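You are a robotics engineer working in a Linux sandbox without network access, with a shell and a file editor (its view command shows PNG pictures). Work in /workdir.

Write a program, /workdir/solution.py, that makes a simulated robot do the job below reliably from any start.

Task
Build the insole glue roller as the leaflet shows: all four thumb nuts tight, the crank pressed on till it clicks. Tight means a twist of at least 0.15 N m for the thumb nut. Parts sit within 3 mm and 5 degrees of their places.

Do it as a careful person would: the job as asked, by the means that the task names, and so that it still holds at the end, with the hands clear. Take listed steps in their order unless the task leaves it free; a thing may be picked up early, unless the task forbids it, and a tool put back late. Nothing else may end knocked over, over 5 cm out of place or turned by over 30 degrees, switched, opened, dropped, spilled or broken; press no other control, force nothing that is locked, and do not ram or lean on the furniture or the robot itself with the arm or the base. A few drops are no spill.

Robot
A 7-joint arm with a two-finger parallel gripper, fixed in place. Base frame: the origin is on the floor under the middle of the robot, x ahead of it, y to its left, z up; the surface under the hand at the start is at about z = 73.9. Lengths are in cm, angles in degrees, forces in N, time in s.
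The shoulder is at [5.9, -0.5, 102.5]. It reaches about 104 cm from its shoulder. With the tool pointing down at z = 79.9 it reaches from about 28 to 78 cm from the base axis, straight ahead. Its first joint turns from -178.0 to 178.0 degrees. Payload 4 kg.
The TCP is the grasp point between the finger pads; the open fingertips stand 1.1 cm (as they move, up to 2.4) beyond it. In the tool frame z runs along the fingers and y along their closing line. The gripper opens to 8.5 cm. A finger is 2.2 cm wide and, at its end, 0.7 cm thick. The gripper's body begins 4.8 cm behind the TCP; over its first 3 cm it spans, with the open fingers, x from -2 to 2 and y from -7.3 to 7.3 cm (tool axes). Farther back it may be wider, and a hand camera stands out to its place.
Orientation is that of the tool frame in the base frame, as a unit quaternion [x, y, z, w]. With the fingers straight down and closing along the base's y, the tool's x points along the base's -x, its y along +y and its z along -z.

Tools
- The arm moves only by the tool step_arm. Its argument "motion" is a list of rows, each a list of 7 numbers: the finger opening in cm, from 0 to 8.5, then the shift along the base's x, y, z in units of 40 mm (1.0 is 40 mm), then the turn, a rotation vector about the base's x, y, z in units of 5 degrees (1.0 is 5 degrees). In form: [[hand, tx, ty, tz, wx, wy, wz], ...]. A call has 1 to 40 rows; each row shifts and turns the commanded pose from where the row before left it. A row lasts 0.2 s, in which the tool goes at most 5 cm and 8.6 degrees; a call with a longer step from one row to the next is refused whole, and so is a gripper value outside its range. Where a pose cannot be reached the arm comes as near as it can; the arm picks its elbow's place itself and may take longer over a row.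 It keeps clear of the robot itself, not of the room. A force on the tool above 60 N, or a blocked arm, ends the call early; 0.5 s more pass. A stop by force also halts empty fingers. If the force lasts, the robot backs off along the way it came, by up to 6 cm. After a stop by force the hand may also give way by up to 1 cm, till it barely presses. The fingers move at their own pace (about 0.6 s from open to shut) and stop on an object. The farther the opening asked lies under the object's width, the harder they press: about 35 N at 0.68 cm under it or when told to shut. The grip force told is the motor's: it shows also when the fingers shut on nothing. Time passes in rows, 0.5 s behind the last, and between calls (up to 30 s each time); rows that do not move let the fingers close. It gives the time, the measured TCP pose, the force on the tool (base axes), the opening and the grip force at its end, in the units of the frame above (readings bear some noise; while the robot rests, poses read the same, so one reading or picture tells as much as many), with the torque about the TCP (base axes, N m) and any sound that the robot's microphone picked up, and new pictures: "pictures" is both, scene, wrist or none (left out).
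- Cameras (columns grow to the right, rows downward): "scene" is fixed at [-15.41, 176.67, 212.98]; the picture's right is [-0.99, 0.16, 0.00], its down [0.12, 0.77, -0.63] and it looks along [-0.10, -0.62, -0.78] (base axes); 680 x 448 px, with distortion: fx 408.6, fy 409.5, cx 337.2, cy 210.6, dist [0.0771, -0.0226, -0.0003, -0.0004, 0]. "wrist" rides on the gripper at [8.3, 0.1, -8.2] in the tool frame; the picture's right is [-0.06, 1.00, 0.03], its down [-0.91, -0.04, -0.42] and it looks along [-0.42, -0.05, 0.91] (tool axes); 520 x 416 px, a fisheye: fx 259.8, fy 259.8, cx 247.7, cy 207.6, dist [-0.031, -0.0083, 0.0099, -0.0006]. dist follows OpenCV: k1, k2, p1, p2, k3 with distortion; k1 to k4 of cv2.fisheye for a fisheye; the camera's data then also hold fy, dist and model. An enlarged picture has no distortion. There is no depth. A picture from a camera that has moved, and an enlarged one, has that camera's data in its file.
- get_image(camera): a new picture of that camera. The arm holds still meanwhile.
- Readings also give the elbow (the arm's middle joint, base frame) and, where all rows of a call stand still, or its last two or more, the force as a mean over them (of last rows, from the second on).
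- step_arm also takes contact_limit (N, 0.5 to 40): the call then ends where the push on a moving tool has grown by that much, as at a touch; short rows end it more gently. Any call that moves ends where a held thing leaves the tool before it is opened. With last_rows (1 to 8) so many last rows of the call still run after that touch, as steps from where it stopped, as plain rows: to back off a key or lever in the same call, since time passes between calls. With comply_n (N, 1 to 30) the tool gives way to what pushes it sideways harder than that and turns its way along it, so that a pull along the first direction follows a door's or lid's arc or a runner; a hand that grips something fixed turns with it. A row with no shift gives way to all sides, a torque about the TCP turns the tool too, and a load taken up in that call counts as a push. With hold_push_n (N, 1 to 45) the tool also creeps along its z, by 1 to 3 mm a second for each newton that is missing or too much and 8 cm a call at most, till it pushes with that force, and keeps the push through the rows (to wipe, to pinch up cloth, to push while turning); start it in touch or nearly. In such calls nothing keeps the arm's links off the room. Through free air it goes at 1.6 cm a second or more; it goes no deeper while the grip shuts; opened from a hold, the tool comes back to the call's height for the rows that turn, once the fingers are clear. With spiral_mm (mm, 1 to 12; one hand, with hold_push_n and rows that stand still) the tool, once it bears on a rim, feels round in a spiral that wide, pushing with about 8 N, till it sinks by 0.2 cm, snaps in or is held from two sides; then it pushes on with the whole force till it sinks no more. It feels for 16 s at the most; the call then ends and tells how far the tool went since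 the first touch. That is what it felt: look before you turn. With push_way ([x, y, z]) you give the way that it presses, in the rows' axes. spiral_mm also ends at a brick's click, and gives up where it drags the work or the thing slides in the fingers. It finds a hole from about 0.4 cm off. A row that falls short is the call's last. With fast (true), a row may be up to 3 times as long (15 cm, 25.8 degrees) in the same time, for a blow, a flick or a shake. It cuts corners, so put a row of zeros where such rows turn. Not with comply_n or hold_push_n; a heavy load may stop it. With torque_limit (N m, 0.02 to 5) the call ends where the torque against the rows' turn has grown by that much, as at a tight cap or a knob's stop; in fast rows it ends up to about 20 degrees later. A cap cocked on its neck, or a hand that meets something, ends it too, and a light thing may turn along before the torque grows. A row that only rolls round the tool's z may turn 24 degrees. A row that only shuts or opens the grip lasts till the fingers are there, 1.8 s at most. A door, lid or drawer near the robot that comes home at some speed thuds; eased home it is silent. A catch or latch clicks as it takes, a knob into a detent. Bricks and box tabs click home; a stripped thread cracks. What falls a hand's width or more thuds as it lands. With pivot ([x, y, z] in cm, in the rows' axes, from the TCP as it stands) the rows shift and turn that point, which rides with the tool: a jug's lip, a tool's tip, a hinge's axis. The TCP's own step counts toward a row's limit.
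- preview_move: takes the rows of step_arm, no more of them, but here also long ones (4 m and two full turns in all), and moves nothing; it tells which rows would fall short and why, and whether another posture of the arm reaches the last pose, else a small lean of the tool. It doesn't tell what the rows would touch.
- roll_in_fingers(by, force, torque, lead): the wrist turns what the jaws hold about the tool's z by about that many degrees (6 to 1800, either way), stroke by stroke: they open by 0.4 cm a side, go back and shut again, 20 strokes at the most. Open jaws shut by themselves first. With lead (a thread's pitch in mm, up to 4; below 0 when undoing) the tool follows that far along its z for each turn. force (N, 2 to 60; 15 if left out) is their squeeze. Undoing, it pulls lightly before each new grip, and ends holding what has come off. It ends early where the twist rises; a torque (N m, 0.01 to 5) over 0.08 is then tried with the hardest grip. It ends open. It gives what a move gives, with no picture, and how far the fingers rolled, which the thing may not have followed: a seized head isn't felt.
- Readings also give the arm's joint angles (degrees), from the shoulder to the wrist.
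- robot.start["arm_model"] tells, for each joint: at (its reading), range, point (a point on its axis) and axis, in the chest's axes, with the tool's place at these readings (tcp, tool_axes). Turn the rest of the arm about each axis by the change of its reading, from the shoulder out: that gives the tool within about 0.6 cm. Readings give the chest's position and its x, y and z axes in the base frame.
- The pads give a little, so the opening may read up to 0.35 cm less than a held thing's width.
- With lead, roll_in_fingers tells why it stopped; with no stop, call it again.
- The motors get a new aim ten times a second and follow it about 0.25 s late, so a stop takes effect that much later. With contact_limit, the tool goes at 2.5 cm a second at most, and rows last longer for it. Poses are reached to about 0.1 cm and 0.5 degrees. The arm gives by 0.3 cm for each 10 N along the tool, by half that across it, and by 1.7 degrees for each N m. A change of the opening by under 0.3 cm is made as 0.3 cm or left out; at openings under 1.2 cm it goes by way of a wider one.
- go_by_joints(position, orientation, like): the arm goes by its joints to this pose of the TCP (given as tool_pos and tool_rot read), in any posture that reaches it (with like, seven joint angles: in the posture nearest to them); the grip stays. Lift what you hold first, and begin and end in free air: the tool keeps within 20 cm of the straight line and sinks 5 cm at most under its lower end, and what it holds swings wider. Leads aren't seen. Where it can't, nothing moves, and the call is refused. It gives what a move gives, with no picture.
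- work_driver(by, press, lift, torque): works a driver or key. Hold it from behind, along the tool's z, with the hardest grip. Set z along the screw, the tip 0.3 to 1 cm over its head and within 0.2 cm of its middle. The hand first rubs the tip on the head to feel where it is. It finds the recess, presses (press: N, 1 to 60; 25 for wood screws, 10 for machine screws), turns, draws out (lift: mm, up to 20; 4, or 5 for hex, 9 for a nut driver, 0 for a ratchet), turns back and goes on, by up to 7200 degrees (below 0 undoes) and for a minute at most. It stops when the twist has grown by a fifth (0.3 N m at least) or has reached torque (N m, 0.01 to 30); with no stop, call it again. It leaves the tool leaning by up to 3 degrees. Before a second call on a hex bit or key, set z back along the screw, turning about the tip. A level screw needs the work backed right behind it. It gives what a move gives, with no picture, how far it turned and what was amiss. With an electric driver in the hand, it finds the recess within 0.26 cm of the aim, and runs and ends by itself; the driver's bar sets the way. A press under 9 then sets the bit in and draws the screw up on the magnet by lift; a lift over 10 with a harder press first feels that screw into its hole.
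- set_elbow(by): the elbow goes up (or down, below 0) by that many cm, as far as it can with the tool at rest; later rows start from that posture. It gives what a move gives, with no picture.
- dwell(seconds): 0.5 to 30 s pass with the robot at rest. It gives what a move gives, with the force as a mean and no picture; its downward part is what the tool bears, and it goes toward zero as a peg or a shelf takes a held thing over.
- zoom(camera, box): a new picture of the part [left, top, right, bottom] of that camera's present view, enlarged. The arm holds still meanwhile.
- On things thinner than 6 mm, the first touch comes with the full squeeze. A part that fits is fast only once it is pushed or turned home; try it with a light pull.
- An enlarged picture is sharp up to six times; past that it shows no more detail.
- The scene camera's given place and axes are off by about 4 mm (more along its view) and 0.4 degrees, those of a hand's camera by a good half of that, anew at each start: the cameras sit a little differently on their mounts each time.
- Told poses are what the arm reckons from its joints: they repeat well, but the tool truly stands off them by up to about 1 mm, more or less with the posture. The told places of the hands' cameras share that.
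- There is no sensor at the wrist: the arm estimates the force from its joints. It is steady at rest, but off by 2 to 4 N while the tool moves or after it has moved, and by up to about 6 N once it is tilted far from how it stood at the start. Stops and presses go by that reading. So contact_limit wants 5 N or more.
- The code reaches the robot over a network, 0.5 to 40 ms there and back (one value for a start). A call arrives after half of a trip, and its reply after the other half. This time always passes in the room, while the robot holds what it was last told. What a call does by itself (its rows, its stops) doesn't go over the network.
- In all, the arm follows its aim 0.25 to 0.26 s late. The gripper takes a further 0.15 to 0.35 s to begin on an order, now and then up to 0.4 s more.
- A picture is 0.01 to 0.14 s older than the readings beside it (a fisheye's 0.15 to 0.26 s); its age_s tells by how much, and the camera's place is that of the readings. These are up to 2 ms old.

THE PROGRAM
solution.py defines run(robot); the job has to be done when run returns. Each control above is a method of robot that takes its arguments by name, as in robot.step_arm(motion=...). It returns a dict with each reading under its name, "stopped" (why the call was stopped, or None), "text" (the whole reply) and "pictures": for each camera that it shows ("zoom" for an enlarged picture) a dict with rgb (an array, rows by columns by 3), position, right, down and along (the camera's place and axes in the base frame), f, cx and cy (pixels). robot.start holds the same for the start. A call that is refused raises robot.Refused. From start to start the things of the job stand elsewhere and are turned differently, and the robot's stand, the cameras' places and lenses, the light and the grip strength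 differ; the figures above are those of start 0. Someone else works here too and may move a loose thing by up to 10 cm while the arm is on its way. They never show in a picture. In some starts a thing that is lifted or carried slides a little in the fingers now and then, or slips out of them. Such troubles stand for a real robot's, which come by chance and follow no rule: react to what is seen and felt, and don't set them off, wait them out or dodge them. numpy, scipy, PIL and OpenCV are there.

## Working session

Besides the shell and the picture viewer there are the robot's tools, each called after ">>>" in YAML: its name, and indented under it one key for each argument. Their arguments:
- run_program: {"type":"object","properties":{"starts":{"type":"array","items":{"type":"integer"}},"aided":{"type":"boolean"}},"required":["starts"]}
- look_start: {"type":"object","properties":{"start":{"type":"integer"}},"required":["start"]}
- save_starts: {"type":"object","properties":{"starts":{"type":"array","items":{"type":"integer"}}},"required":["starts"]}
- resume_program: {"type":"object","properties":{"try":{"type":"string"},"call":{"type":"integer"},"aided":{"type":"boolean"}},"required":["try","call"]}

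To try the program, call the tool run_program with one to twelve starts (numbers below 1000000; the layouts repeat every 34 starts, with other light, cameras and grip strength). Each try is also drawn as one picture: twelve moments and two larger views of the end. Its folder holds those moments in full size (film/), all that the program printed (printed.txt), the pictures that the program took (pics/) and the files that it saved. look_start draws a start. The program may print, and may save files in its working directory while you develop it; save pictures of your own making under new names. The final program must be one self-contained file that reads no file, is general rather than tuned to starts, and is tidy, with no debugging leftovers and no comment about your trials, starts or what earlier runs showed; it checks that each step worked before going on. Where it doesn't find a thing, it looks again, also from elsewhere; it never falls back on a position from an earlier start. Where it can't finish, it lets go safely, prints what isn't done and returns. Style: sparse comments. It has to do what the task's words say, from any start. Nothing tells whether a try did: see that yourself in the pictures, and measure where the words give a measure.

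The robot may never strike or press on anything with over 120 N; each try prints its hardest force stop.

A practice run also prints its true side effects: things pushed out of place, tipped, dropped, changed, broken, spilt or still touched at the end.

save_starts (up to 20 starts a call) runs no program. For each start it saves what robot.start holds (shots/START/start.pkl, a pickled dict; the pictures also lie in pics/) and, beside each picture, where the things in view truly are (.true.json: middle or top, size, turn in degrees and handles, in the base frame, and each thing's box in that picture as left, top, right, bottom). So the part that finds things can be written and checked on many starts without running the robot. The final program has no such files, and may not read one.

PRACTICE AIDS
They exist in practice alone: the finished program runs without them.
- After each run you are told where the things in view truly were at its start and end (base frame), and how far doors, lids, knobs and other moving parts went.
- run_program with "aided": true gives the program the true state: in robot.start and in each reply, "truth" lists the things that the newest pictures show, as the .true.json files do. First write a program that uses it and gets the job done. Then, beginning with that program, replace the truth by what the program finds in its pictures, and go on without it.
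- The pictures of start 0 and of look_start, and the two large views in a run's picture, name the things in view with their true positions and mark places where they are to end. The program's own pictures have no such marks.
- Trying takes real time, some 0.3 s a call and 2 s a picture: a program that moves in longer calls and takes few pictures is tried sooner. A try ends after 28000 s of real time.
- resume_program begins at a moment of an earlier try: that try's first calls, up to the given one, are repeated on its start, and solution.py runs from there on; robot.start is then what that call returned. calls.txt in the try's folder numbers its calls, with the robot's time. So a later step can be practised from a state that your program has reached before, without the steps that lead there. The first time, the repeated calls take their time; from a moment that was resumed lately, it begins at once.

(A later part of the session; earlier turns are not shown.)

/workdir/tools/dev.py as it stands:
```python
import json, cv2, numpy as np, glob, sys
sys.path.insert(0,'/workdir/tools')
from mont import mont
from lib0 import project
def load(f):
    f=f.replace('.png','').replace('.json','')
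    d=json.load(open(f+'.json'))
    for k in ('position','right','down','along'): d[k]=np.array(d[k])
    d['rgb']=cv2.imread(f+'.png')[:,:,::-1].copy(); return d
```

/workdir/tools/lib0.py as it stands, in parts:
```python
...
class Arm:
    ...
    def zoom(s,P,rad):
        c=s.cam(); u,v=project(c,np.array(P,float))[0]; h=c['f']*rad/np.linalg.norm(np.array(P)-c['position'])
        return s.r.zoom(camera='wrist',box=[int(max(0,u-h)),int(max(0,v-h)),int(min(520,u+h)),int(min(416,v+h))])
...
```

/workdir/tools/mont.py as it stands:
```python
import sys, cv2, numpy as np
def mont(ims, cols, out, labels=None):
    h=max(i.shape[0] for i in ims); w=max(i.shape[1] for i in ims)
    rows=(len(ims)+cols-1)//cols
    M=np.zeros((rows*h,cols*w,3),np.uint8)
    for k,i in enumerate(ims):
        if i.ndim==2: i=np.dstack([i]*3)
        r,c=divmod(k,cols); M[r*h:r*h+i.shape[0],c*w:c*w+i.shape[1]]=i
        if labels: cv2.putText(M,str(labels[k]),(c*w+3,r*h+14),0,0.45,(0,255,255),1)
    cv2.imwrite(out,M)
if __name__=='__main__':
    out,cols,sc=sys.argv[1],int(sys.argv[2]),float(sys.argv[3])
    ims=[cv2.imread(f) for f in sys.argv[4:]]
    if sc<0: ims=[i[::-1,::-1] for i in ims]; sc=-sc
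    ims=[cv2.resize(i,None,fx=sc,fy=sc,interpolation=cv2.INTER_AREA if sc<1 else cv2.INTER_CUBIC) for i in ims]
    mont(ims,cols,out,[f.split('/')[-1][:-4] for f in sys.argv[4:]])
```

View /workdir/tmp/a.png

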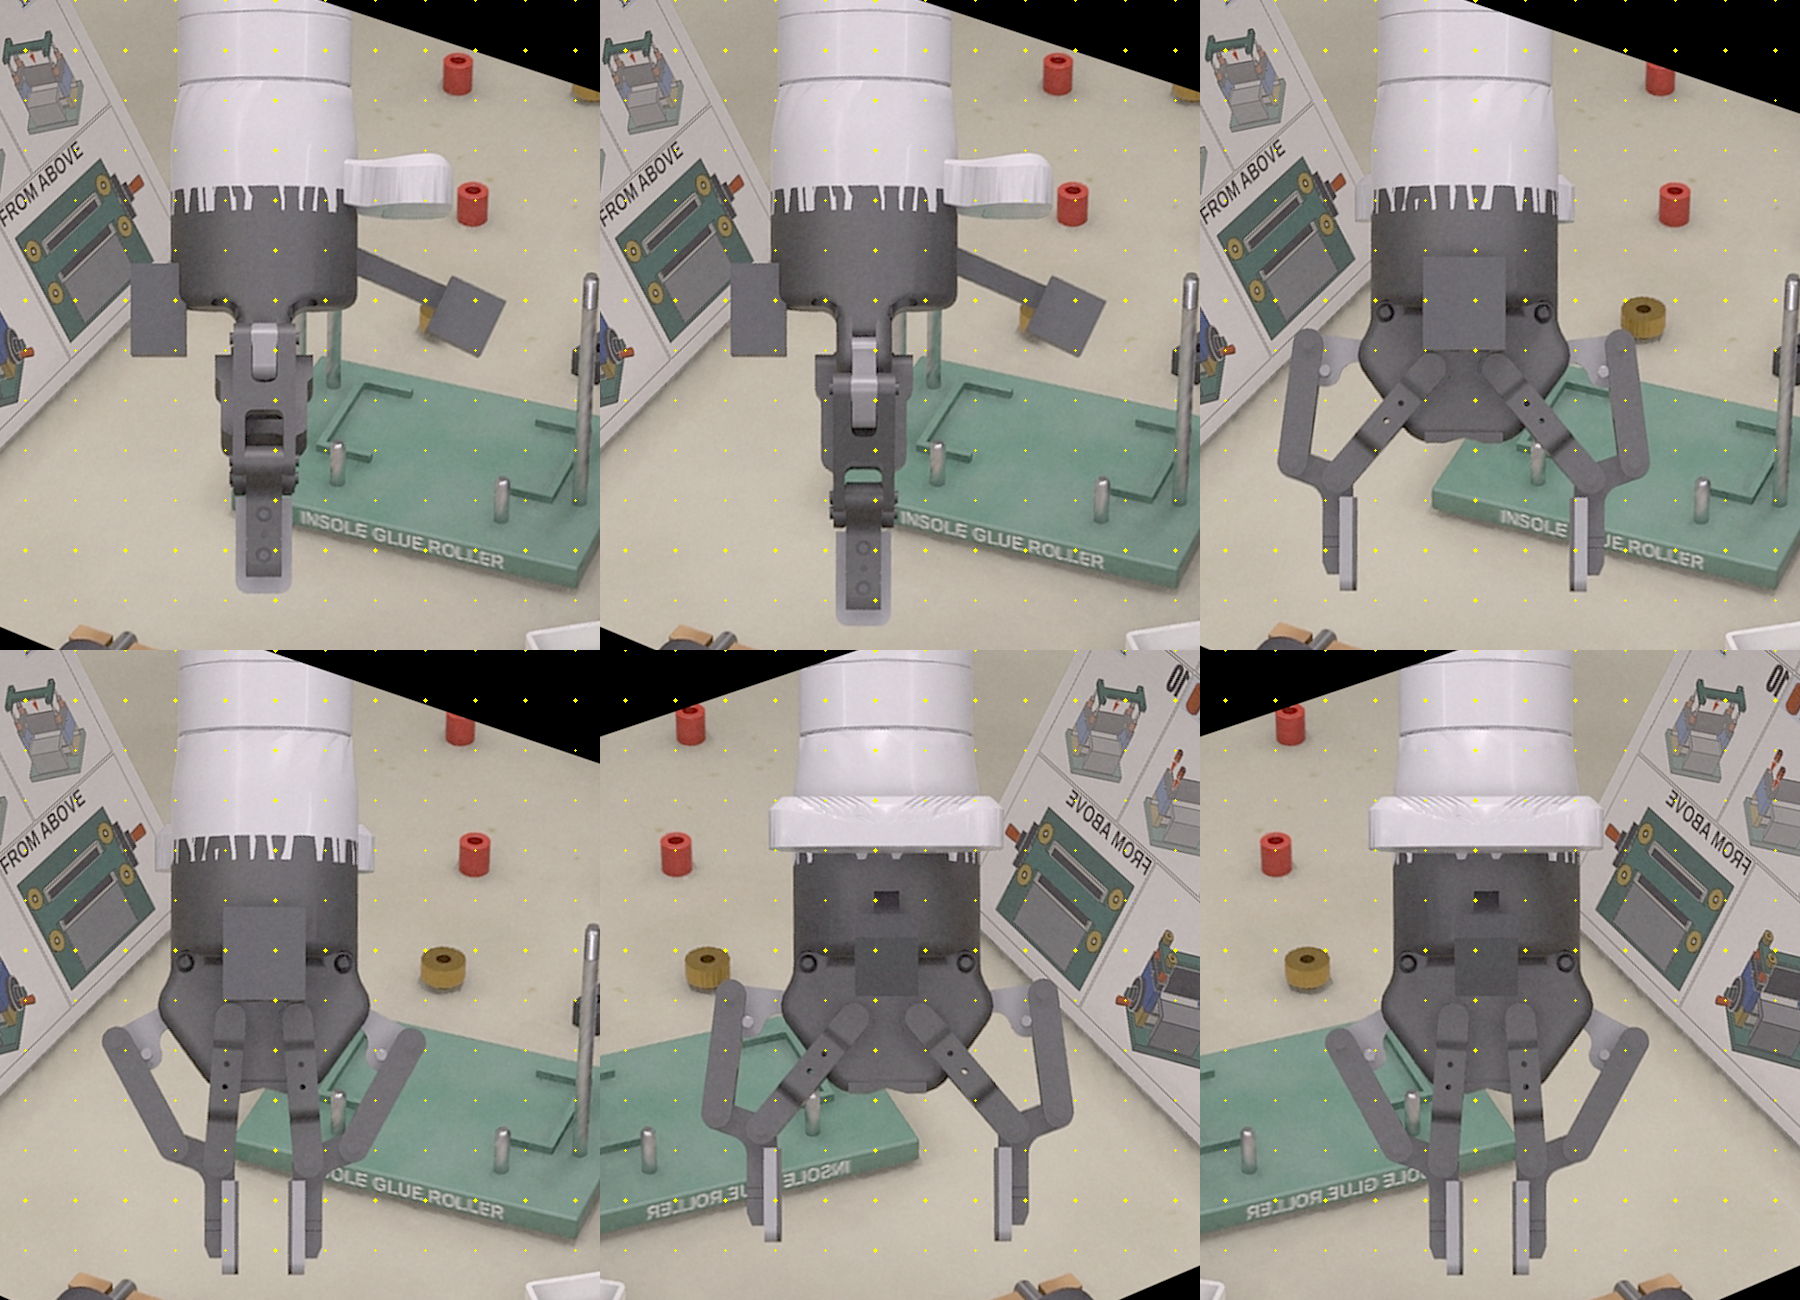

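```bash
cd /workdir
python3 - <<'E'
import sys; sys.path.insert(0,'tools')
from dev import *
np.set_printoptions(precision=2,suppress=True,linewidth=200)
def ray(n,uv):
    p=load(f'runs/006_start0/pics/{n:03d}_zoom'); uv=(np.array(uv,float)%468)/0.9
    d=p['along']+np.outer((uv[:,0]-p['cx'])/p['f'],p['right'])+np.outer((uv[:,1]-p['cy'])/p['f'],p['down']); return p['position'],d
def un(n,uv,h,c,yaw):
    o,d=ray(n,uv); P=o+d*((73.9+h-o[2])/d[:,2])[:,None]; return loc(P,c,yaw)[:,:2].round(2).tolist()
def loc(P,c,yaw):
    a=np.radians(yaw); R=np.array([[np.cos(a),-np.sin(a),0],[np.sin(a),np.cos(a),0],[0,0,1]]); return (P-[*c,73.9])@R
def tri(n1,uv1,n2,uv2,c,yaw):
    o1,d1=ray(n1,uv1);o2,d2=ray(n2,uv2);out=[]
    for a,b in zip(d1,d2):
        t=np.linalg.lstsq(np.c_[a,-b],o2-o1,rcond=None)[0]; out.append((o1+t[0]*a+o2+t[1]*b)/2)
    return loc(np.array(out),c,yaw).round(2).tolist()
B=([56.6,-3.3],-176)
print('posts',tri(3,[(95,67),(235,41),(168,438),(264,429)],33,[(1048,1314),(1023,1280),(1311,1302),(1321,1263)],*B))
print('pins',tri(3,[(279,200),(285,335)],33,[(1085,1077),(1233,1065)],*B))
print('plate',tri(3,[(307,118),(311,383)],33,[(1004,1026),(1310,995)],*B), un(3,[(121,149),(307,118),(311,383),(167,400)],1.4,*B))
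print('rails',un(6,[(1033,259),(1206,232),(1044,267),(1196,244),(1046,346),(1056,345),(1202,322),(1212,321)],1.9,*B), tri(6,[(1207,322),(1051,346)],33,[(1108,1077),(1123,1134)],*B))
F=([42,-2.6],-90)
print('feed',un(12,[(61,667),(398,645),(57,675),(63,675),(403,651),(397,651),(76,824),(396,804)],6.1,*F), tri(12,[(403,651),(396,804),(76,824),(57,675)],36,[(1455,1105),(1668,1100),(1787,1362),(1622,1368)],*F))
print('feedfoot',un(36,[(1588,957),(1645,975),(1617,948),(1517,938)],0,*F))
print('bb',un(13,[(549,667),(830,662),(824,742),(552,747),(572,707),(607,707),(770,704),(805,704),(668,700),(709,700)],3.2,[34.2,0],177))
print('trough',un(18,[(1241,548),(1338,685),(1107,902),(1010,798),(1241,562),(1328,686),(1108,891),(1019,798)],2.2,[40.8,12.4],-51))
print('bridge',un(23,[(156,1053),(87,1147),(352,1294),(282,1356),(155,1012),(189,1060),(157,1103),(123,1142),(96,1182),(59,1143),(320,1298),(286,1327),(147,1053),(166,1053)],1.0,[42.5,31.1],-139))
R=([60.6,27.7],-94)
print('ribbed',un(27,[(542,1152),(604,1152),(618,1152),(797,1152),(809,1152),(841,1152),(570,1145),(570,1161),(611,1141),(611,1161)],3,*R))
print('rubber',un(27,[(588,1272),(615,1272),(627,1272),(780,1272),(791,1272),(819,1272)],3,*R))
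print('cradle',un(27,[(575,1106),(594,1106),(821,1105),(840,1105),(598,1304),(612,1304),(792,1305),(807,1305)],3,*R),un(27,[(608,1117),(622,1298)],0.4,*R))
C=([47,-35],-90)
print('stand foot',un(56,[(194,1107),(310,1107),(309,1194)],0.4,*C),un(52,[(1660,695),(1728,741)],0.4,*C))
print('stand top',tri(56,[(234,1274),(270,1274)],40,[(792,304),(806,279)],*C),tri(56,[(234,1209),(270,1209)],40,[(725,271),(740,245)],*C))
print('peg',tri(56,[(227,1223),(146,1219),(79,1186)],52,[(1666,782),(1633,842),(1602,888)],*C))
print('wheel',un(56,[(172,1219),(223,1219),(197,1132),(197,1304),(160,1186),(160,1253)],5.5,*C))
E
```

```text
posts [[8.04, 4.2, 15.23], [7.99, -1.22, 15.32], [-7.71, 4.28, 15.14], [-7.76, -1.2, 15.17]]
pins [[4.7, -4.14, 3.52], [-4.47, -4.12, 3.58]]
plate [[9.59, -6.68, 0.92], [-9.39, -6.67, 0.8]] [[9.64, 6.64], [9.6, -6.62], [-9.13, -6.55], [-9.17, 6.81]]
rails [[6.7, 4.83], [6.68, -1.91], [6.4, 4.45], [6.36, -1.49], [3.77, 4.89], [3.75, 4.48], [3.79, -1.47], [3.77, -1.87]] [[3.74, -1.68, 1.44], [3.72, 4.75, 1.54]]
feed [[5.79, -2.74], [-5.72, -2.72], [5.96, -2.51], [5.76, -2.5], [-5.9, -2.54], [-5.7, -2.55], [5.97, 2.38], [-5.93, 2.31]] [[-5.93, -2.51, 5.77], [-5.91, 2.5, 5.81], [6.08, 2.46, 5.69], [6.05, -2.52, 5.75]]
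feedfoot [[-5.22, -0.92], [-4.49, 0.38], [-5.49, -0.05], [-5.99, -2.54]]
bb [[1.01, 3.88], [1.04, -3.6], [-0.67, -3.63], [-0.72, 3.83], [0.15, 3.27], [0.14, 2.32], [0.17, -2.09], [0.16, -3.03], [0.28, 0.67], [0.27, -0.44]]
trough [[-6.0, -2.96], [-6.1, 2.63], [5.81, 2.72], [5.81, -2.88], [-5.76, -2.65], [-5.81, 2.41], [5.45, 2.41], [5.55, -2.64]]
bridge [[7.93, -2.79], [7.89, 2.57], [-7.57, -2.87], [-7.6, 2.5], [8.95, -3.85], [6.64, -3.73], [6.59, -1.39], [6.72, 1.07], [6.57, 3.47], [9.02, 3.48], [-6.45, -1.38], [-6.38, 1.15], [8.23, -2.48], [7.59, -3.13]]
ribbed [[10.57, -4.07], [6.35, -4.12], [5.41, -4.13], [-6.54, -4.26], [-7.33, -4.27], [-9.43, -4.29], [8.6, -4.49], [8.73, -3.57], [5.83, -4.74], [5.92, -3.6]]
rubber [[8.35, 3.82], [6.23, 3.78], [5.29, 3.76], [-6.53, 3.54], [-7.36, 3.52], [-9.49, 3.48]]
cradle [[7.99, -6.59], [6.76, -6.6], [-7.63, -6.77], [-8.81, -6.78], [7.82, 6.36], [6.68, 6.33], [-7.85, 6.11], [-9.04, 6.08]] [[6.5, -6.59], [6.4, 6.49]]
stand foot [[1.72, -0.56], [-2.36, -0.35], [-2.22, 3.33]] [[-2.52, -0.01], [-2.32, 3.48]]
stand top [[0.31, 2.84, 5.53], [-0.8, 2.88, 5.6]] [[0.21, 0.46, 5.37], [-0.86, 0.55, 5.35]]
peg [[0.42, 1.57, 4.52], [3.04, 1.48, 4.25], [5.64, 1.28, 2.37]]
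wheel [[2.1, 0.61], [0.52, 0.69], [1.0, -2.42], [1.69, 4.13], [2.31, -0.62], [2.64, 1.92]]
```

```bash
cd /workdir; mkdir -p src; cat > src/10_geom.py <<'E'
"""Builds the insole glue roller. Lengths are in cm, angles in degrees, poses are 4 x 4 matrices."""
import itertools
from functools import cached_property, lru_cache

import cv2
import numpy as np
from scipy.spatial.transform import Rotation

X, Y, Z = np.eye(3)
inv = np.linalg.inv
norm = np.linalg.norm


# ---------------------------------------------------------------- geometry

def shift(*by):
    pose = np.eye(4)
    pose[:3, 3] = np.ravel(by)
    return pose


def turn(vector, about=(0, 0, 0)):
    pose = np.eye(4)
    pose[:3, :3] = cv2.Rodrigues(np.radians(np.asarray(vector, float)))[0]
    pose[:3, 3] = about - pose[:3, :3] @ about
    return pose


def apply(pose, points):
    return np.asarray(points, float) @ pose[:3, :3].T + pose[:3, 3]


def turn_between(a, b):
    return Rotation.from_matrix(b[:3, :3] @ a[:3, :3].T).as_rotvec(degrees=True)


def unit(v):
    return v / (norm(v, axis=-1, keepdims=True) + 1e-12)


def angle(a, b):
    return np.degrees(np.arccos(np.clip(unit(a) @ unit(b), -1, 1)))


def bearing(v):
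    return np.degrees(np.arctan2(v[1], v[0]))


def heading(degrees):
    return np.array([np.cos(np.radians(degrees)), np.sin(np.radians(degrees)), 0])


def wrap(degrees):
    return (degrees + 180) % 360 - 180


def spaced(a, b, step):
    count = max(1, int(round(norm(np.subtract(b, a)) / step)))
    return a + np.multiply.outer((np.arange(count) + 0.5) / count, np.subtract(b, a))


def box(x, y, z):
    """Each extent is a half size or a (from, to) pair."""
    spans = np.array([sorted(s) if np.ndim(s) else (-s, s) for s in (x, y, z)], float)
    return spans[:, 0], spans[:, 1], -1


def rod(axis, centre, span, radius):
    spans = [(c - radius, c + radius) for c in centre]
    spans.insert(axis, span)
    return box(*spans)[:2] + (axis,)


def solid_distance(solid, points):
    low, high, axis = solid
    offset = np.abs(points - (low + high) / 2)
    gap = offset - (high - low) / 2
    if axis >= 0:
        a, b = (axis + 1) % 3, (axis + 2) % 3
        gap = np.c_[gap[:, axis], np.hypot(offset[:, a], offset[:, b]) - (high[a] - low[a]) / 2]
    return norm(np.maximum(gap, 0), axis=1) + np.minimum(gap.max(1), 0)


class Shape:
    """A rigid body of boxes and rods, with the edges that a camera sees on it."""

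    def __init__(self, solids, bores=(), lines=(), step=0.25):
        self.solids, self.bores, self.lines, self.step = list(solids), list(bores), lines, step
        self.low = np.min([s[0] for s in self.solids], 0)
        self.high = np.max([s[1] for s in self.solids], 0)
        self.centre = (self.low + self.high) / 2
        self.radius = norm(self.high - self.low) / 2

    def distance(self, points):
        return np.min([solid_distance(s, points) for s in self.solids], 0)

    def contains(self, points):
        inside = self.distance(points) < 0
        for bore in self.bores:
            inside &= solid_distance(bore, points) > 0
        return inside

    def rims(self, solid):
        """Points on a solid's edges, each with the normals of the two faces that meet there."""
        low, high, axis = solid
        middle, half, axes = (low + high) / 2, (high - low) / 2, np.eye(3)
        for k in range(3) if axis < 0 else [axis]:
            a, b = axes[(k + 1) % 3], axes[(k + 2) % 3]
            if axis < 0:
                for i, j in itertools.product((-1, 1), repeat=2):
                    centre = middle + (i * a + j * b) * half
                    points = spaced(centre - axes[k] * half, centre + axes[k] * half, self.step)
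                    yield points, a + 0 * points, b + 0 * points
            else:
                t = spaced(0, 2 * np.pi, min(0.4, 0.7 * self.step / (half @ a)))
                out = np.outer(np.cos(t), a) + np.outer(np.sin(t), b)
                for i in (-1, 1):
                    yield middle + (out + i * axes[k]) * half, out, axes[k] + 0 * out

    @cached_property
    def creases(self):
        points, u, v = map(np.vstack, zip(*(r for s in self.solids + self.bores for r in self.rims(s))))
        filled = sum(self.contains(points + 0.02 * (i * u + j * v)) for i in (-1, 1) for j in (-1, 1))
        found = [(points[filled % 2 == 1], np.cross(u, v)[filled % 2 == 1])]
        for a, b in self.lines:
            along = spaced(a, b, self.step)
            found.append((along, unit(np.subtract(b, a)) + 0 * along))
        return tuple(map(np.vstack, zip(*found)))

    @cached_property
    def corners(self):
        found = []
        for solid in self.solids:
            if solid[2] < 0:
                found.append(np.array(list(itertools.product(*zip(*solid[:2])))))
            else:
                found.append(np.vstack([r[0] for r in self.rims(solid)]))
        return found

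    @cached_property
    def skin(self):
        found = []
        for low, high, axis in self.solids:
            step = np.clip((high - low).min() / 3, 0.45, 1.2)
            ticks = [np.linspace(-1, 1, int(size / step) + 2) for size in high - low]
            grid = np.stack(np.meshgrid(*ticks), -1).reshape(-1, 3)
            grid = grid[np.abs(grid).max(1) > 0.999]
            if axis >= 0:
                across = [k for k in range(3) if k != axis]
                grid[:, across] = unit(grid[:, across]) * np.abs(grid[:, across]).max(1, keepdims=True)
            found.append((low + high) / 2 + grid * (high - low) / 2)
        return np.vstack(found)

    def hides(self, points, eye, grow=0.0):
        ray = eye - points + 1e-9
        hidden = np.zeros(len(points), bool)
        for low, high, axis in self.solids:
            a, b = (low - grow - points) / ray, (high + grow - points) / ray
            enter, leave = np.maximum(np.minimum(a, b).max(1), 0), np.minimum(np.maximum(a, b).min(1), 1)
            if axis >= 0 and (enter < leave).any():
                across = [k for k in range(3) if k != axis]
                o, d = (points - (low + high) / 2)[:, across], ray[:, across]
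                dd = (d * d).sum(1)
                mid = -(o * d).sum(1) / dd
                radius = (high - low)[across[0]] / 2 + grow
                half = np.sqrt(np.maximum(mid ** 2 - ((o * o).sum(1) - radius ** 2) / dd, 0))
                enter, leave = np.maximum(enter, mid - half), np.minimum(leave, mid + half)
            hidden |= enter < leave
        return hidden

    def edges(self, eye):
        """Points and directions of the creases and outlines seen from eye."""
        found = [self.creases]
        for low, high, axis in self.solids:
            if axis < 0:
                continue
            middle, half, along = (low + high) / 2, (high - low) / 2, np.eye(3)[axis]
            radius, toward = half[(axis + 1) % 3], (eye - middle) * (1 - along)
            cos = radius / (norm(toward) + 1e-9)
            for side in (-1, 1) if cos < 0.7 else ():
                out = cos * unit(toward) + side * np.sqrt(1 - cos ** 2) * np.cross(along, unit(toward))
                points = spaced(middle - along * half, middle + along * half, self.step) + radius * out
                found.append((points, along + 0 * points))
        points, directions = map(np.vstack, zip(*found))
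        seen = ~self.hides(points, eye, -0.015) & (np.abs((directions * unit(eye - points)).sum(1)) < 0.95)
        return points[seen], directions[seen]


def clearance(points, bodies, enough=3.0):
    """The least distance from points to (shape, pose) bodies."""
    least = enough
    for shape, pose in bodies:
        local = (points - pose[:3, 3]) @ pose[:3, :3]
        local = local[((local > shape.low - max(least, 0)) & (local < shape.high + max(least, 0))).all(1)]
        if len(local):
            least = min(least, shape.distance(local).min())
    return least


E
cat > src/30_vision.py <<'E'
# ---------------------------------------------------------------- pictures

class Picture:
    """An image with its camera's pose (x right, y down, z along the view) and what blocks the view."""

    def __init__(self, rgb, pose, f, centre, fisheye=None, blockers=()):
        self.rgb, self.pose, self.f, self.centre = rgb, pose, f, np.array(centre, float)
        self.fisheye, self.blockers = fisheye, list(blockers)
        self.size = np.array(rgb.shape[1::-1])
        self.valid = np.ones(rgb.shape[:2], bool)
        if fisheye is not None:
            rows, columns = np.indices(rgb.shape[:2])
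            self.valid = np.hypot(columns - centre[0], rows - centre[1]) < 0.98 * f

    @property
    def eye(self):
        return self.pose[:3, 3]

    def project(self, points):
        local = (points - self.eye) @ self.pose[:3, :3]
        if self.fisheye is None:
            return self.centre + self.f * local[..., :2] / np.maximum(local[..., 2:], 1e-3)
        off = np.hypot(local[..., :1], local[..., 1:2]) + 1e-9
        theta = np.arctan2(off, local[..., 2:])
        bent = theta * np.polyval([*self.fisheye[::-1], 1], np.minimum(theta, 1.3) ** 2)
        return self.centre + self.f * bent * local[..., :2] / off

    def lookup(self, image, pixels):
        at = np.clip(np.rint(pixels), 0, self.size - 1).astype(int)
        return image[at[..., 1], at[..., 0]]

    def shows(self, points, others=()):
        pixels = self.project(points)
        seen = ((pixels > 3) & (pixels < self.size - 4)).all(1) & self.lookup(self.valid, pixels)
        for shape, pose in [*self.blockers, *others]:
            back = inv(pose)
            seen[seen] = ~shape.hides(apply(back, points[seen]), apply(back, self.eye), 0.08)
        return seen

    def edges_of(self, shape, pose, others=()):
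        """Visible edge points, their directions, and the directions across them as seen."""
        points, directions = shape.edges(apply(inv(pose), self.eye))
        points, directions = apply(pose, points), directions @ pose[:3, :3].T
        seen = self.shows(points, others)
        points, directions = points[seen], directions[seen]
        return points, directions, unit(np.cross(directions, points - self.eye))

    def silhouette(self, shape, pose):
        mask = np.zeros(self.rgb.shape[:2], np.uint8)
        for corners in shape.corners:
            pixels = np.clip(self.project(apply(pose, corners)), -3000, 3000)
            cv2.fillConvexPoly(mask, cv2.convexHull(np.rint(pixels).astype(np.int32)), 1)
        return mask

    def pixel_size(self, point):
        return max((point - self.eye) @ self.pose[:3, 2], 0.7 * norm(point - self.eye)) / self.f

    @cached_property
    def smooth(self):
        return cv2.GaussianBlur(self.rgb.astype(np.float32), (0, 0), 1.0)

    @cached_property
    def edge_distances(self):
        """For eight directions, each pixel's distance to the nearest edge that runs that way."""
        level = np.log(self.smooth + 30) * 1000
        gx, gy = cv2.Sobel(level, cv2.CV_32F, 1, 0), cv2.Sobel(level, cv2.CV_32F, 0, 1)
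        strongest = (gx * gx + gy * gy).argmax(2)[..., None]
        gx, gy = (np.take_along_axis(g, strongest, 2)[..., 0] for g in (gx, gy))
        floor = max(45.0, 2.6 * float(np.median(np.hypot(gx, gy)[self.valid])))
        edge = cv2.Canny(gx.astype(np.int16), gy.astype(np.int16), floor, 1.8 * floor, L2gradient=True) > 0
        way = (np.arctan2(gy, gx) + np.pi / 2) * 8 / np.pi
        return np.array([cv2.distanceTransform((~edge | (np.abs((way - k + 4) % 8 - 4) > 1.1)).astype(np.uint8),
                                               cv2.DIST_L2, 3) for k in range(8)])

    def agreement(self, points, directions, tolerance, offsets=((0, 0, 0),)):
        """How well edge points lie on the picture's edges, from 0 to 1, for each offset."""
        if len(points) < 12:
            return np.zeros(len(offsets))
        run = self.project(points + 0.05 * directions) - self.project(points)
        way = np.rint(np.arctan2(run[:, 1], run[:, 0]) * 8 / np.pi).astype(int) % 8
        at = np.clip(np.rint(self.project(points + np.asarray(offsets)[:, None])), 0, self.size - 1).astype(int)
        tolerance = max(2.5, tolerance / self.pixel_size(points.mean(0)))
        off = np.minimum(self.edge_distances[way, at[..., 1], at[..., 0]] / tolerance, 1)
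        return (1 - off ** 2).mean(1)

    def support(self, shape, pose, others=()):
        return self.agreement(*self.edges_of(shape, pose, others)[:2], 0.07)[0]

    def search(self, shape, pose, offsets, turns, tolerance, others=()):
        """The best of the given offsets and turns of a pose."""
        points, directions, _ = self.edges_of(shape, pose, others)
        best = (0, pose)
        for vector in turns:
            change = turn(vector, apply(pose, shape.centre))
            scores = self.agreement(apply(change, points), directions @ change[:3, :3].T, tolerance, offsets)
            if scores.max() > best[0]:
                best = (scores.max(), shift(offsets[scores.argmax()]) @ change @ pose)
        return best

    def misfit(self, shape, pose, reach, others=()):
        """Edge points, the directions across them, how far off the seen edges lie, and weights."""
        points, directions, across = self.edges_of(shape, pose, others)
        if not len(points):
            return points, across, np.zeros(0), np.zeros(0)
        pixel = self.pixel_size(points.mean(0))
        count = int(np.clip(reach / pixel / 0.7, 4, 30))
        step = max(reach / count, 0.7 * pixel)
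        ticks = np.arange(-count - 2, count + 3) * step
        at = self.project(points)
        sideways = (self.project(points + 0.01 * across) - at) / 0.01
        lengthways = (self.project(points + 0.01 * directions) - at) / 0.01 * min(1.5 * pixel, 0.08)
        grid = at[:, None] + ticks[:, None] * sideways[:, None]
        profile = sum(cv2.remap(self.smooth, (grid + k * lengthways[:, None]).astype(np.float32), None,
                                cv2.INTER_CUBIC, borderMode=cv2.BORDER_REPLICATE) for k in (-1, 0, 1)) / 3
        slope = norm(profile[:, 2:] - profile[:, :-2], axis=2) * pixel / (2 * step)
        slope /= profile.mean((1, 2))[:, None] + 30
        before, here, after = slope[:, :-2], slope[:, 1:-1], slope[:, 2:]
        strength = here ** 2 / (here ** 2 + 0.025 ** 2) * (here >= before) * (here > after)
        merit = strength * here ** 0.25 * np.exp(-(ticks[2:-2] / ticks[-3]) ** 2)
        pick = np.arange(len(points)), merit.argmax(1)
        fraction = (after - before)[pick] / (2 * np.maximum((2 * here - before - after)[pick], 1e-9))
        return points, across, ticks[2:-2][pick[1]] + np.clip(fraction, -1, 1) * step, strength[pick]


ON_TABLE = (5, 5, 0, 0, 0, 60)


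def robust_step(rows, errors, weights, scale, slack, moved=0):
    """Least squares that ignores outliers; slack is how far each unknown is expected to be off."""
    slack = np.maximum(slack, 1e-6)
    step = np.zeros(rows.shape[1])
    for width in (2 * scale, scale, scale):
        w = weights / (1 + ((errors - rows @ step) / width) ** 2) ** 2 / 0.06 ** 2
        step = np.linalg.solve(rows.T @ (rows * w[:, None]) + np.diag(slack ** -2.0),
                               rows.T @ (w * errors) - moved / slack ** 2)
    return step


def motion_rows(points, across, centre, axes):
    return np.c_[across @ axes, np.radians(np.cross(points - centre, across)) @ axes]


def fit(pictures, shape, pose, slack=ON_TABLE, axes=np.eye(3), reaches=(0.3, 0.15, 0.08, 0.08), others=()):
    """Moves a pose, within slack along and about the axes, till the shape's edges match the pictures."""
    moved = np.zeros(6)
    for reach in reaches:
        points, across, errors, weights = map(np.concatenate,
                                              zip(*(p.misfit(shape, pose, reach, others) for p in pictures)))
        if len(points) < 12:
            break
        centre = apply(pose, shape.centre)
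        scale = max(reach / 2, pictures[0].pixel_size(centre))
        step = robust_step(motion_rows(points, across, centre, axes), errors, weights, scale, slack, moved)
        pose = shift(axes @ step[:3]) @ turn(axes @ step[3:], centre) @ pose
        moved += step
    return pose


def lattice(step, *spans):
    """All sums of multiples of the span vectors' directions, within their lengths."""
    ticks = [np.outer(np.arange(-int(norm(s) / step), int(norm(s) / step) + 1) * step, unit(s)) for s in spans]
    points = np.zeros((1, 3))
    for tick in ticks:
        points = (points[:, None] + tick).reshape(-1, 3)
    return points[np.argsort(norm(points, axis=1), kind="stable")]


E
cat > tools/dims.py <<'E'
import sys; sys.path.insert(0,'/workdir/tools')
from dev import load, mont
exec(open('/workdir/src/10_geom.py').read()); exec(open('/workdir/src/30_vision.py').read())
np.set_printoptions(precision=3,suppress=True,linewidth=200)
def P(f):
    d=load(f); T=np.eye(4); T[:3,:3]=Rotation.from_matrix(np.c_[d['right'],d['down'],d['along']]).as_matrix(); T[:3,3]=d['position']
    p=Picture(d['rgb'],T,d['f'],(d['cx'],d['cy']),d.get('dist')); p.told=T.copy(); return p
def draw(p,items,im=None):
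    im=p.rgb[:,:,::-1].copy() if im is None else im
    for s,T in items:
        for u in p.project(p.edges_of(s,T)[0]): cv2.circle(im,tuple(np.rint(u*16).astype(int)),10,(0,255,255),-1,cv2.LINE_AA,4)
    return im
S2=(-1,1)
def base(d): return Shape([box(d['hx'],(d['y0'],d['y1']),(0,d['h']))]+[rod(2,(i*d['px'],j*d['py']),(1,d['ph']),d['pr']) for i in S2 for j in S2]+[rod(2,(i*d['px'],j*d['py']),(d['top']-.03,d['top']),d['tr']) for i in S2 for j in S2]
  +[rod(2,(i*d['qx'],d['qy']),(1,d['qh']-.25),d['qr']) for i in S2]+[rod(2,(i*d['qx'],d['qy']),(d['qh']-.03,d['qh']),d['qt']) for i in S2]+[box((i*d['rx0'],i*d['rx1']),d['ry1'],(1,d['rh'])) for i in S2]+[box((i*d['re'],i*d['rx1']),(j*d['ry0'],j*d['ry1']),(1,d['rh'])) for i in S2 for j in S2],step=.3)
def bear(d): return Shape([box(d['w'],d['l'],(0,d['h']))],[rod(2,(0,j*d['p']),(0,d['h']),d['r']) for j in S2]+[rod(0,(0,d['h']),d['w'],d['g'])],[((-.9,j*d['g'],d['h']),(.9,j*d['g'],d['h'])) for j in S2])
def cover(d): return Shape([box(d['w'],d['l'],(0,d['h']))],[rod(2,(0,j*d['p']),(0,d['h']),d['r']) for j in S2])
def ring(d): return Shape([rod(2,(0,0),(0,d['h']),d['R'])],[rod(2,(0,0),(0,d['h']),d['r'])],step=.2)
def trough(d): return Shape([box(d['l'],d['w'],(0,d['h']))],[box(d['l']-d['t'],d['w']-d['t'],(.3,d['h']))])
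def bridge(d): return Shape([box(8,d['w'],(0,d['h']))]+[box((i*d['a'],i*d['b']),d['l'],(0,d['h'])) for i in S2],[rod(2,(i*d['px'],j*d['py']),(0,d['h']),d['r']) for i in S2 for j in S2])
def roller(d): return Shape([rod(0,(0,0),d['l'],d['R']),rod(0,(0,0),d['cl'],d['cr']),rod(0,(0,0),(-d['a'],d['b']),d['r'])])
def feed(d): return Shape([box(d['l']-d['t'],(d['y0'],d['y0']+d['wt']),(0,d['wh'])),box(d['l'],(d['y0']+d['wt'],2.65),(d['h']-.3,d['h']))]+[box((i*(d['l']-d['t']),i*d['l']),(d['y0']+d['wt'],2.65),(d['s0'],d['s1'])) for i in S2]+[rod(2,(i*d['tx'],d['ty']),(0,d['h']-.1),d['tr']) for i in S2])
def crank(d): return Shape([rod(0,(0,0),(0,d['t']),d['R']),rod(0,(0,0),(0,d['hl']),d['hr']),rod(0,(0,d['hz']),(1,3.6),d['r0']),rod(0,(0,d['hz']),(3.6,d['l']),d['r1'])])
def stand(d): return Shape([box((d['x0'],d['x1']),d['w'],(0,d['h'])),box(d['ux'],d['uy'],(0,d['uh']))])
def cradle(d): return Shape([box(d['b'],d['w'],(0,d['f']))]+[box((i*d['a'],i*d['b']),d['w'],(0,d['h'])) for i in S2])
at=lambda x,y,a,z=0:shift(x,y,73.9+z)@turn(a*Z)
M=[('base',base,dict(hx=9.5,y0=-8.2,y1=5.3,h=1.2,px=7.8,py=2.7,ph=15.3,pr=.4,top=15.6,tr=.3,qx=4.6,qy=-5.6,qh=3.7,qr=.4,qt=.28,rx0=6.3,rx1=6.7,ry0=3.05,ry1=3.45,re=3.7,rh=1.7),at(56.6,-3.3,-176)@shift(0,1.45,0)),
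('bb',bear,dict(w=.9,l=3.8,h=3.2,p=2.7,r=.47,g=.56),at(34.2,0,177)),('bb2',bear,dict(w=.9,l=3.8,h=3.2,p=2.7,r=.47,g=.56),at(46.5,-46.6,95)),('mb',bear,dict(w=.9,l=3.8,h=4.4,p=2.7,r=.47,g=.56),at(45.4,-19.9,43)),
('cov',cover,dict(w=.9,l=3.8,h=1.6,p=2.7,r=.47),at(52.3,-19,-16)),('cov2',cover,dict(w=.9,l=3.8,h=1.6,p=2.7,r=.47),at(57,-39.4,-131)),
('nut',ring,dict(h=1.3,R=1.2,r=.38),at(62.2,-16.4,0)),('sleeve',ring,dict(h=2,R=.9,r=.48),at(65.1,-27.8,0)),('trough',trough,dict(l=6.05,w=2.9,h=2.2,t=.25),at(40.8,12.4,-51)),
('bridge',bridge,dict(w=1.25,h=1,a=6.6,b=8.9,l=3.8,px=7.8,py=2.7,r=.47),at(42.5,31.1,-139)),
('rib',roller,dict(l=6,R=2.2,cl=6.8,cr=.7,a=8.9,b=11,r=.5),at(56.7,27.4,-94,3)@shift(-1.05,0,0)),('rub',roller,dict(l=6,R=2.2,cl=6.8,cr=.7,a=8.9,b=8.9,r=.5),at(64.5,28,-94,3)),
('feed',feed,dict(l=6,t=.2,y0=-2.65,wt=.25,wh=5.6,h=5.3,s0=5,s1=6.1,tx=4.6,ty=-.4,tr=.9),at(42,-2.6,-90)),
('crank',crank,dict(t=1.4,R=2.75,hl=2.5,hr=1.1,hz=-1.9,r0=.53,r1=.6,l=5.2),at(48.55,-35.55,-90,4.6)),
('stand',stand,dict(x0=-2,x1=2,w=1.8,h=.4,ux=.55,uy=1.2,uh=5.7),at(48.6,-34.7,-90)),('cradle',cradle,dict(b=8.45,a=7.25,w=6.5,f=.4,h=3.0),at(60.6,28.2,-94))]
if __name__=='__main__':
    import glob
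    pics=[P(f) for f in sorted(glob.glob('runs/006_start0/pics/*zoom.png'))]
    M=[list(m) for m in M]; cor=np.eye(4); zs=0
    for it,reach in enumerate((.5,.4,.3,.25,.2,.15,.12,.1,.08,.08)):
        for p in pics: p.pose=p.told@cor
        offs=np.cumsum([7]+[4+len(m[2]) for m in M]); R=[];E=[];W=[]; shapes=[m[1](m[2]) for m in M]
        for k,(name,fn,d,T) in enumerate(M):
            s=shapes[k]; pert=[fn({**d,key:d[key]+.003}) for key in d]
            from scipy.spatial import cKDTree
            for p in pics:
                if not p.shows(apply(T,s.skin[::7])).any(): continue
                pts,ac,e,w=p.misfit(s,T,reach,[(shapes[j],M[j][3]) for j in range(len(M)) if j!=k and norm(M[j][3][:3,3]-T[:3,3])<30])
                if not len(pts): continue
                r=np.zeros((len(pts),offs[-1])); r[:,:6]=-motion_rows(pts,ac,p.eye,p.pose[:3,:3]); r[:,6]=ac[:,2]
                r[:,offs[k]:offs[k]+4]=motion_rows(pts,ac,T[:3,3],np.eye(3))[:,[0,1,2,5]]
                if it>1:
                  for j,ps in enumerate(pert):
                    q=apply(T,ps.edges(apply(inv(T),p.eye))[0]); dd,ii=cKDTree(q).query(pts); r[:,offs[k]+4+j]=((q[ii]-pts)*ac).sum(1)/.003*(dd<.008)
                R.append(r);E.append(e);W.append(w*min(1,(.03/p.pixel_size(T[:3,3]))**2))
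        sl=np.r_[[.3]*3,[.3]*3,.1,np.concatenate([[1,1,.3*(m[0] in('rib','rub','crank')),3]+[.15]*len(m[2]) for m in M])]
        st=robust_step(np.vstack(R),np.concatenate(E),np.concatenate(W),reach/2,sl)
        cor=cor@shift(st[:3])@turn(st[3:6]); zs+=st[6]
        for k,m in enumerate(M):
            v=st[offs[k]:offs[k+1]]; m[3]=shift(v[0],v[1],v[2]+st[6])@turn(v[3]*Z,m[3][:3,3])@m[3]
            for key,dv in zip(m[2],v[4:]): m[2][key]+=dv
        print(reach,cor[:3,3],turn_between(np.eye(4),cor),round(zs,3),np.median(np.abs(np.concatenate(E))).round(4))
    for m in M: print(m[0],m[3][:3,3],round(bearing(m[3][:3,0]),2),' '.join(f'{k}={v:.2f}' for k,v in m[2].items()))
    items=[(m[1](m[2]),m[3]) for m in M]
    mont([draw(pics[i-1],items) for i in (2,4,7,21,16,31)],3,'tmp/a.png')
E
time python3 tools/dims.py
```

```text
0.5 [-0.017  0.175  0.029] [0.082 0.013 0.167] -0.008 0.1072
0.4 [-0.026  0.198  0.088] [0.125 0.007 0.225] -0.077 0.0497
0.3 [-0.013  0.249  0.086] [0.136 0.043 0.288] -0.088 0.0387
0.25 [0.    0.261 0.073] [0.131 0.039 0.284] -0.08 0.0186
0.2 [0.003 0.261 0.063] [0.121 0.037 0.278] -0.07 0.0173
0.15 [0.004 0.271 0.044] [0.123 0.038 0.276] -0.055 0.0164
0.12 [0.001 0.275 0.033] [0.124 0.041 0.278] -0.045 0.0154
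0.1 [-0.001  0.278  0.026] [0.125 0.043 0.279] -0.04 0.0149
0.08 [-0.002  0.28   0.023] [0.125 0.043 0.279] -0.038 0.0146
0.08 [-0.003  0.282  0.02 ] [0.125 0.044 0.28 ] -0.036 0.0143
base [56.66  -4.773 73.864] -176.41 hx=9.47 y0=-8.18 y1=5.28 h=1.52 px=7.81 py=2.70 ph=15.39 pr=0.39 top=15.62 tr=0.30 qx=4.50 qy=-5.60 qh=4.21 qr=0.21 qt=0.25 rx0=6.20 rx1=6.61 ry0=3.02 ry1=3.42 re=3.48 rh=1.74
bb [34.197  0.013 73.864] 177.04 w=0.89 l=3.77 h=3.18 p=2.69 r=0.48 g=0.56
bb2 [ 46.535 -46.595  73.864] 94.8 w=0.88 l=3.77 h=3.21 p=2.69 r=0.48 g=0.55
mb [ 45.393 -19.89   73.864] 43.46 w=0.89 l=3.79 h=4.38 p=2.70 r=0.47 g=0.57
cov [ 52.295 -18.942  73.864] -16.42 w=0.87 l=3.80 h=1.50 p=2.70 r=0.47
cov2 [ 57.044 -39.411  73.864] -131.55 w=0.88 l=3.78 h=1.53 p=2.69 r=0.46
nut [ 62.269 -16.418  73.864] 0.0 h=1.45 R=1.22 r=0.42
sleeve [ 65.179 -27.81   73.864] 0.0 h=1.89 R=0.90 r=0.46
trough [40.841 12.471 73.864] -51.06 l=6.04 w=2.90 h=2.13 t=0.28
bridge [42.515 31.164 73.864] -138.99 w=1.20 h=0.97 a=6.69 b=8.90 l=3.79 px=7.79 py=2.70 r=0.46
rib [56.951 28.469 76.34 ] -95.23 l=6.39 R=2.24 cl=6.86 cr=0.57 a=8.93 b=11.07 r=0.50
rub [64.503 28.005 76.859] -93.47 l=6.27 R=2.18 cl=6.70 cr=0.80 a=8.80 b=8.74 r=0.49
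feed [41.965 -2.574 73.864] -90.18 l=6.00 t=0.17 y0=-2.62 wt=0.25 wh=5.57 h=5.31 s0=5.04 s1=6.02 tx=4.52 ty=-0.42 tr=0.79
crank [ 48.713 -35.669  78.314] -93.51 t=1.39 R=2.73 hl=2.39 hr=1.15 hz=-1.95 r0=0.59 r1=0.64 l=4.94
stand [ 48.789 -34.658  73.864] -93.61 x0=-1.98 x1=2.21 w=1.82 h=0.40 ux=0.56 uy=1.19 uh=5.90
cradle [60.598 28.257 73.864] -93.5 b=8.39 a=7.23 w=6.47 f=0.44 h=3.25
real	0m21.205s
user	0m22.517s
sys	0m0.428s
```

View /workdir/tmp/a.png

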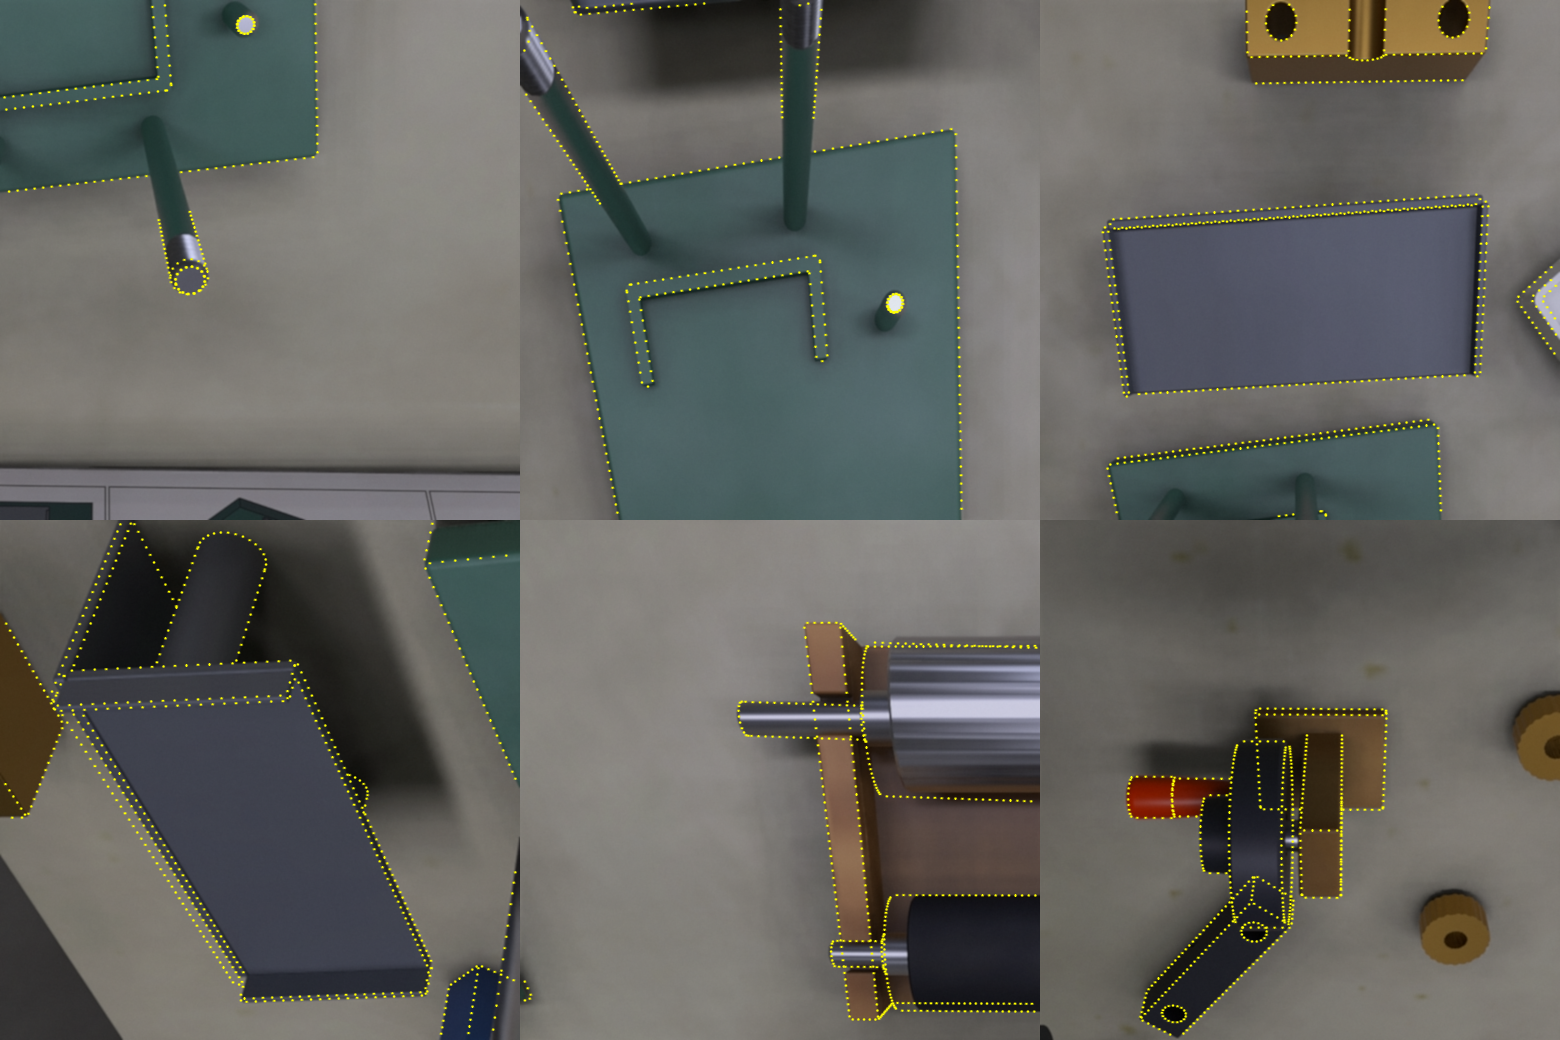

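```bash
cd /workdir; sed -i 's/ < 0.95)$/ < 0.985)/' src/10_geom.py; sed -i 's/dict(l=6,R=2.2,cl=6.8,cr=.7/dict(l=5.5,R=2.2,cl=6.8,cr=.7/g; s/y1=5.3,h=1.2/y1=5.3,h=1.4/; s/qx=4.6,qy=-5.6,qh=3.7/qx=4.5,qy=-5.6,qh=4.2/; s/rx0=6.3,rx1=6.7,ry0=3.05,ry1=3.45,re=3.7,rh=1.7/rx0=6.2,rx1=6.6,ry0=3.02,ry1=3.42,re=3.5,rh=1.8/; s/at(56.7,27.4,-94,3)/at(56.7,27.4,-93.5,3)/; s/f=.4,h=3.0/f=.4,h=3.3/; s/(.5,.4,.3,.25,.2,.15,.12,.1,.08,.08)/(.4,.3,.2,.15,.12,.1,.08,.08,.08,.08)/; s/cor=np.eye(4); zs=0/cor=shift(0,.28,.02)@turn([.125,.044,.28]); zs=0/; s/(2,4,7,21,16,31)/(19,20,15,16,29,26)/' tools/dims.py; python3 tools/dims.py | tail -17
```

```text
0.08 [-0.001  0.287  0.007] [0.122 0.044 0.28 ] -0.025 0.0127
base [56.661 -4.769 73.875] -176.4 hx=9.47 y0=-8.18 y1=5.28 h=1.52 px=7.81 py=2.70 ph=15.40 pr=0.39 top=15.62 tr=0.30 qx=4.50 qy=-5.60 qh=4.21 qr=0.40 qt=0.25 rx0=6.20 rx1=6.61 ry0=3.02 ry1=3.42 re=3.48 rh=1.75
bb [34.196  0.009 73.875] 177.06 w=0.89 l=3.78 h=3.18 p=2.69 r=0.48 g=0.56
bb2 [ 46.537 -46.597  73.875] 94.8 w=0.88 l=3.77 h=3.21 p=2.69 r=0.48 g=0.55
mb [ 45.392 -19.887  73.875] 43.48 w=0.89 l=3.79 h=4.37 p=2.70 r=0.47 g=0.56
cov [ 52.296 -18.942  73.875] -16.4 w=0.87 l=3.80 h=1.51 p=2.71 r=0.47
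cov2 [ 57.046 -39.411  73.875] -131.54 w=0.88 l=3.78 h=1.53 p=2.70 r=0.46
nut [ 62.27  -16.418  73.875] 0.0 h=1.46 R=1.22 r=0.42
sleeve [ 65.183 -27.81   73.875] 0.0 h=1.89 R=0.90 r=0.46
trough [40.842 12.473 73.875] -51.06 l=6.04 w=2.90 h=2.13 t=0.28
bridge [42.516 31.167 73.875] -138.99 w=1.20 h=0.97 a=6.69 b=8.90 l=3.79 px=7.79 py=2.70 r=0.46
rib [56.701 28.497 76.846] -93.49 l=5.44 R=2.20 cl=6.70 cr=0.80 a=8.79 b=10.86 r=0.49
rub [64.504 28.015 76.875] -93.5 l=5.46 R=2.18 cl=6.70 cr=0.81 a=8.79 b=8.74 r=0.49
feed [41.965 -2.572 73.875] -90.19 l=6.00 t=0.17 y0=-2.62 wt=0.25 wh=5.57 h=5.31 s0=5.03 s1=6.02 tx=4.52 ty=-0.42 tr=0.79
crank [ 48.715 -35.664  78.337] -93.41 t=1.37 R=2.76 hl=2.40 hr=1.12 hz=-1.97 r0=0.59 r1=0.64 l=4.94
stand [ 48.792 -34.655  73.875] -93.61 x0=-1.98 x1=2.21 w=1.82 h=0.40 ux=0.56 uy=1.19 uh=5.91
cradle [60.605 28.259 73.875] -93.5 b=8.39 a=7.23 w=6.48 f=0.43 h=3.24
```

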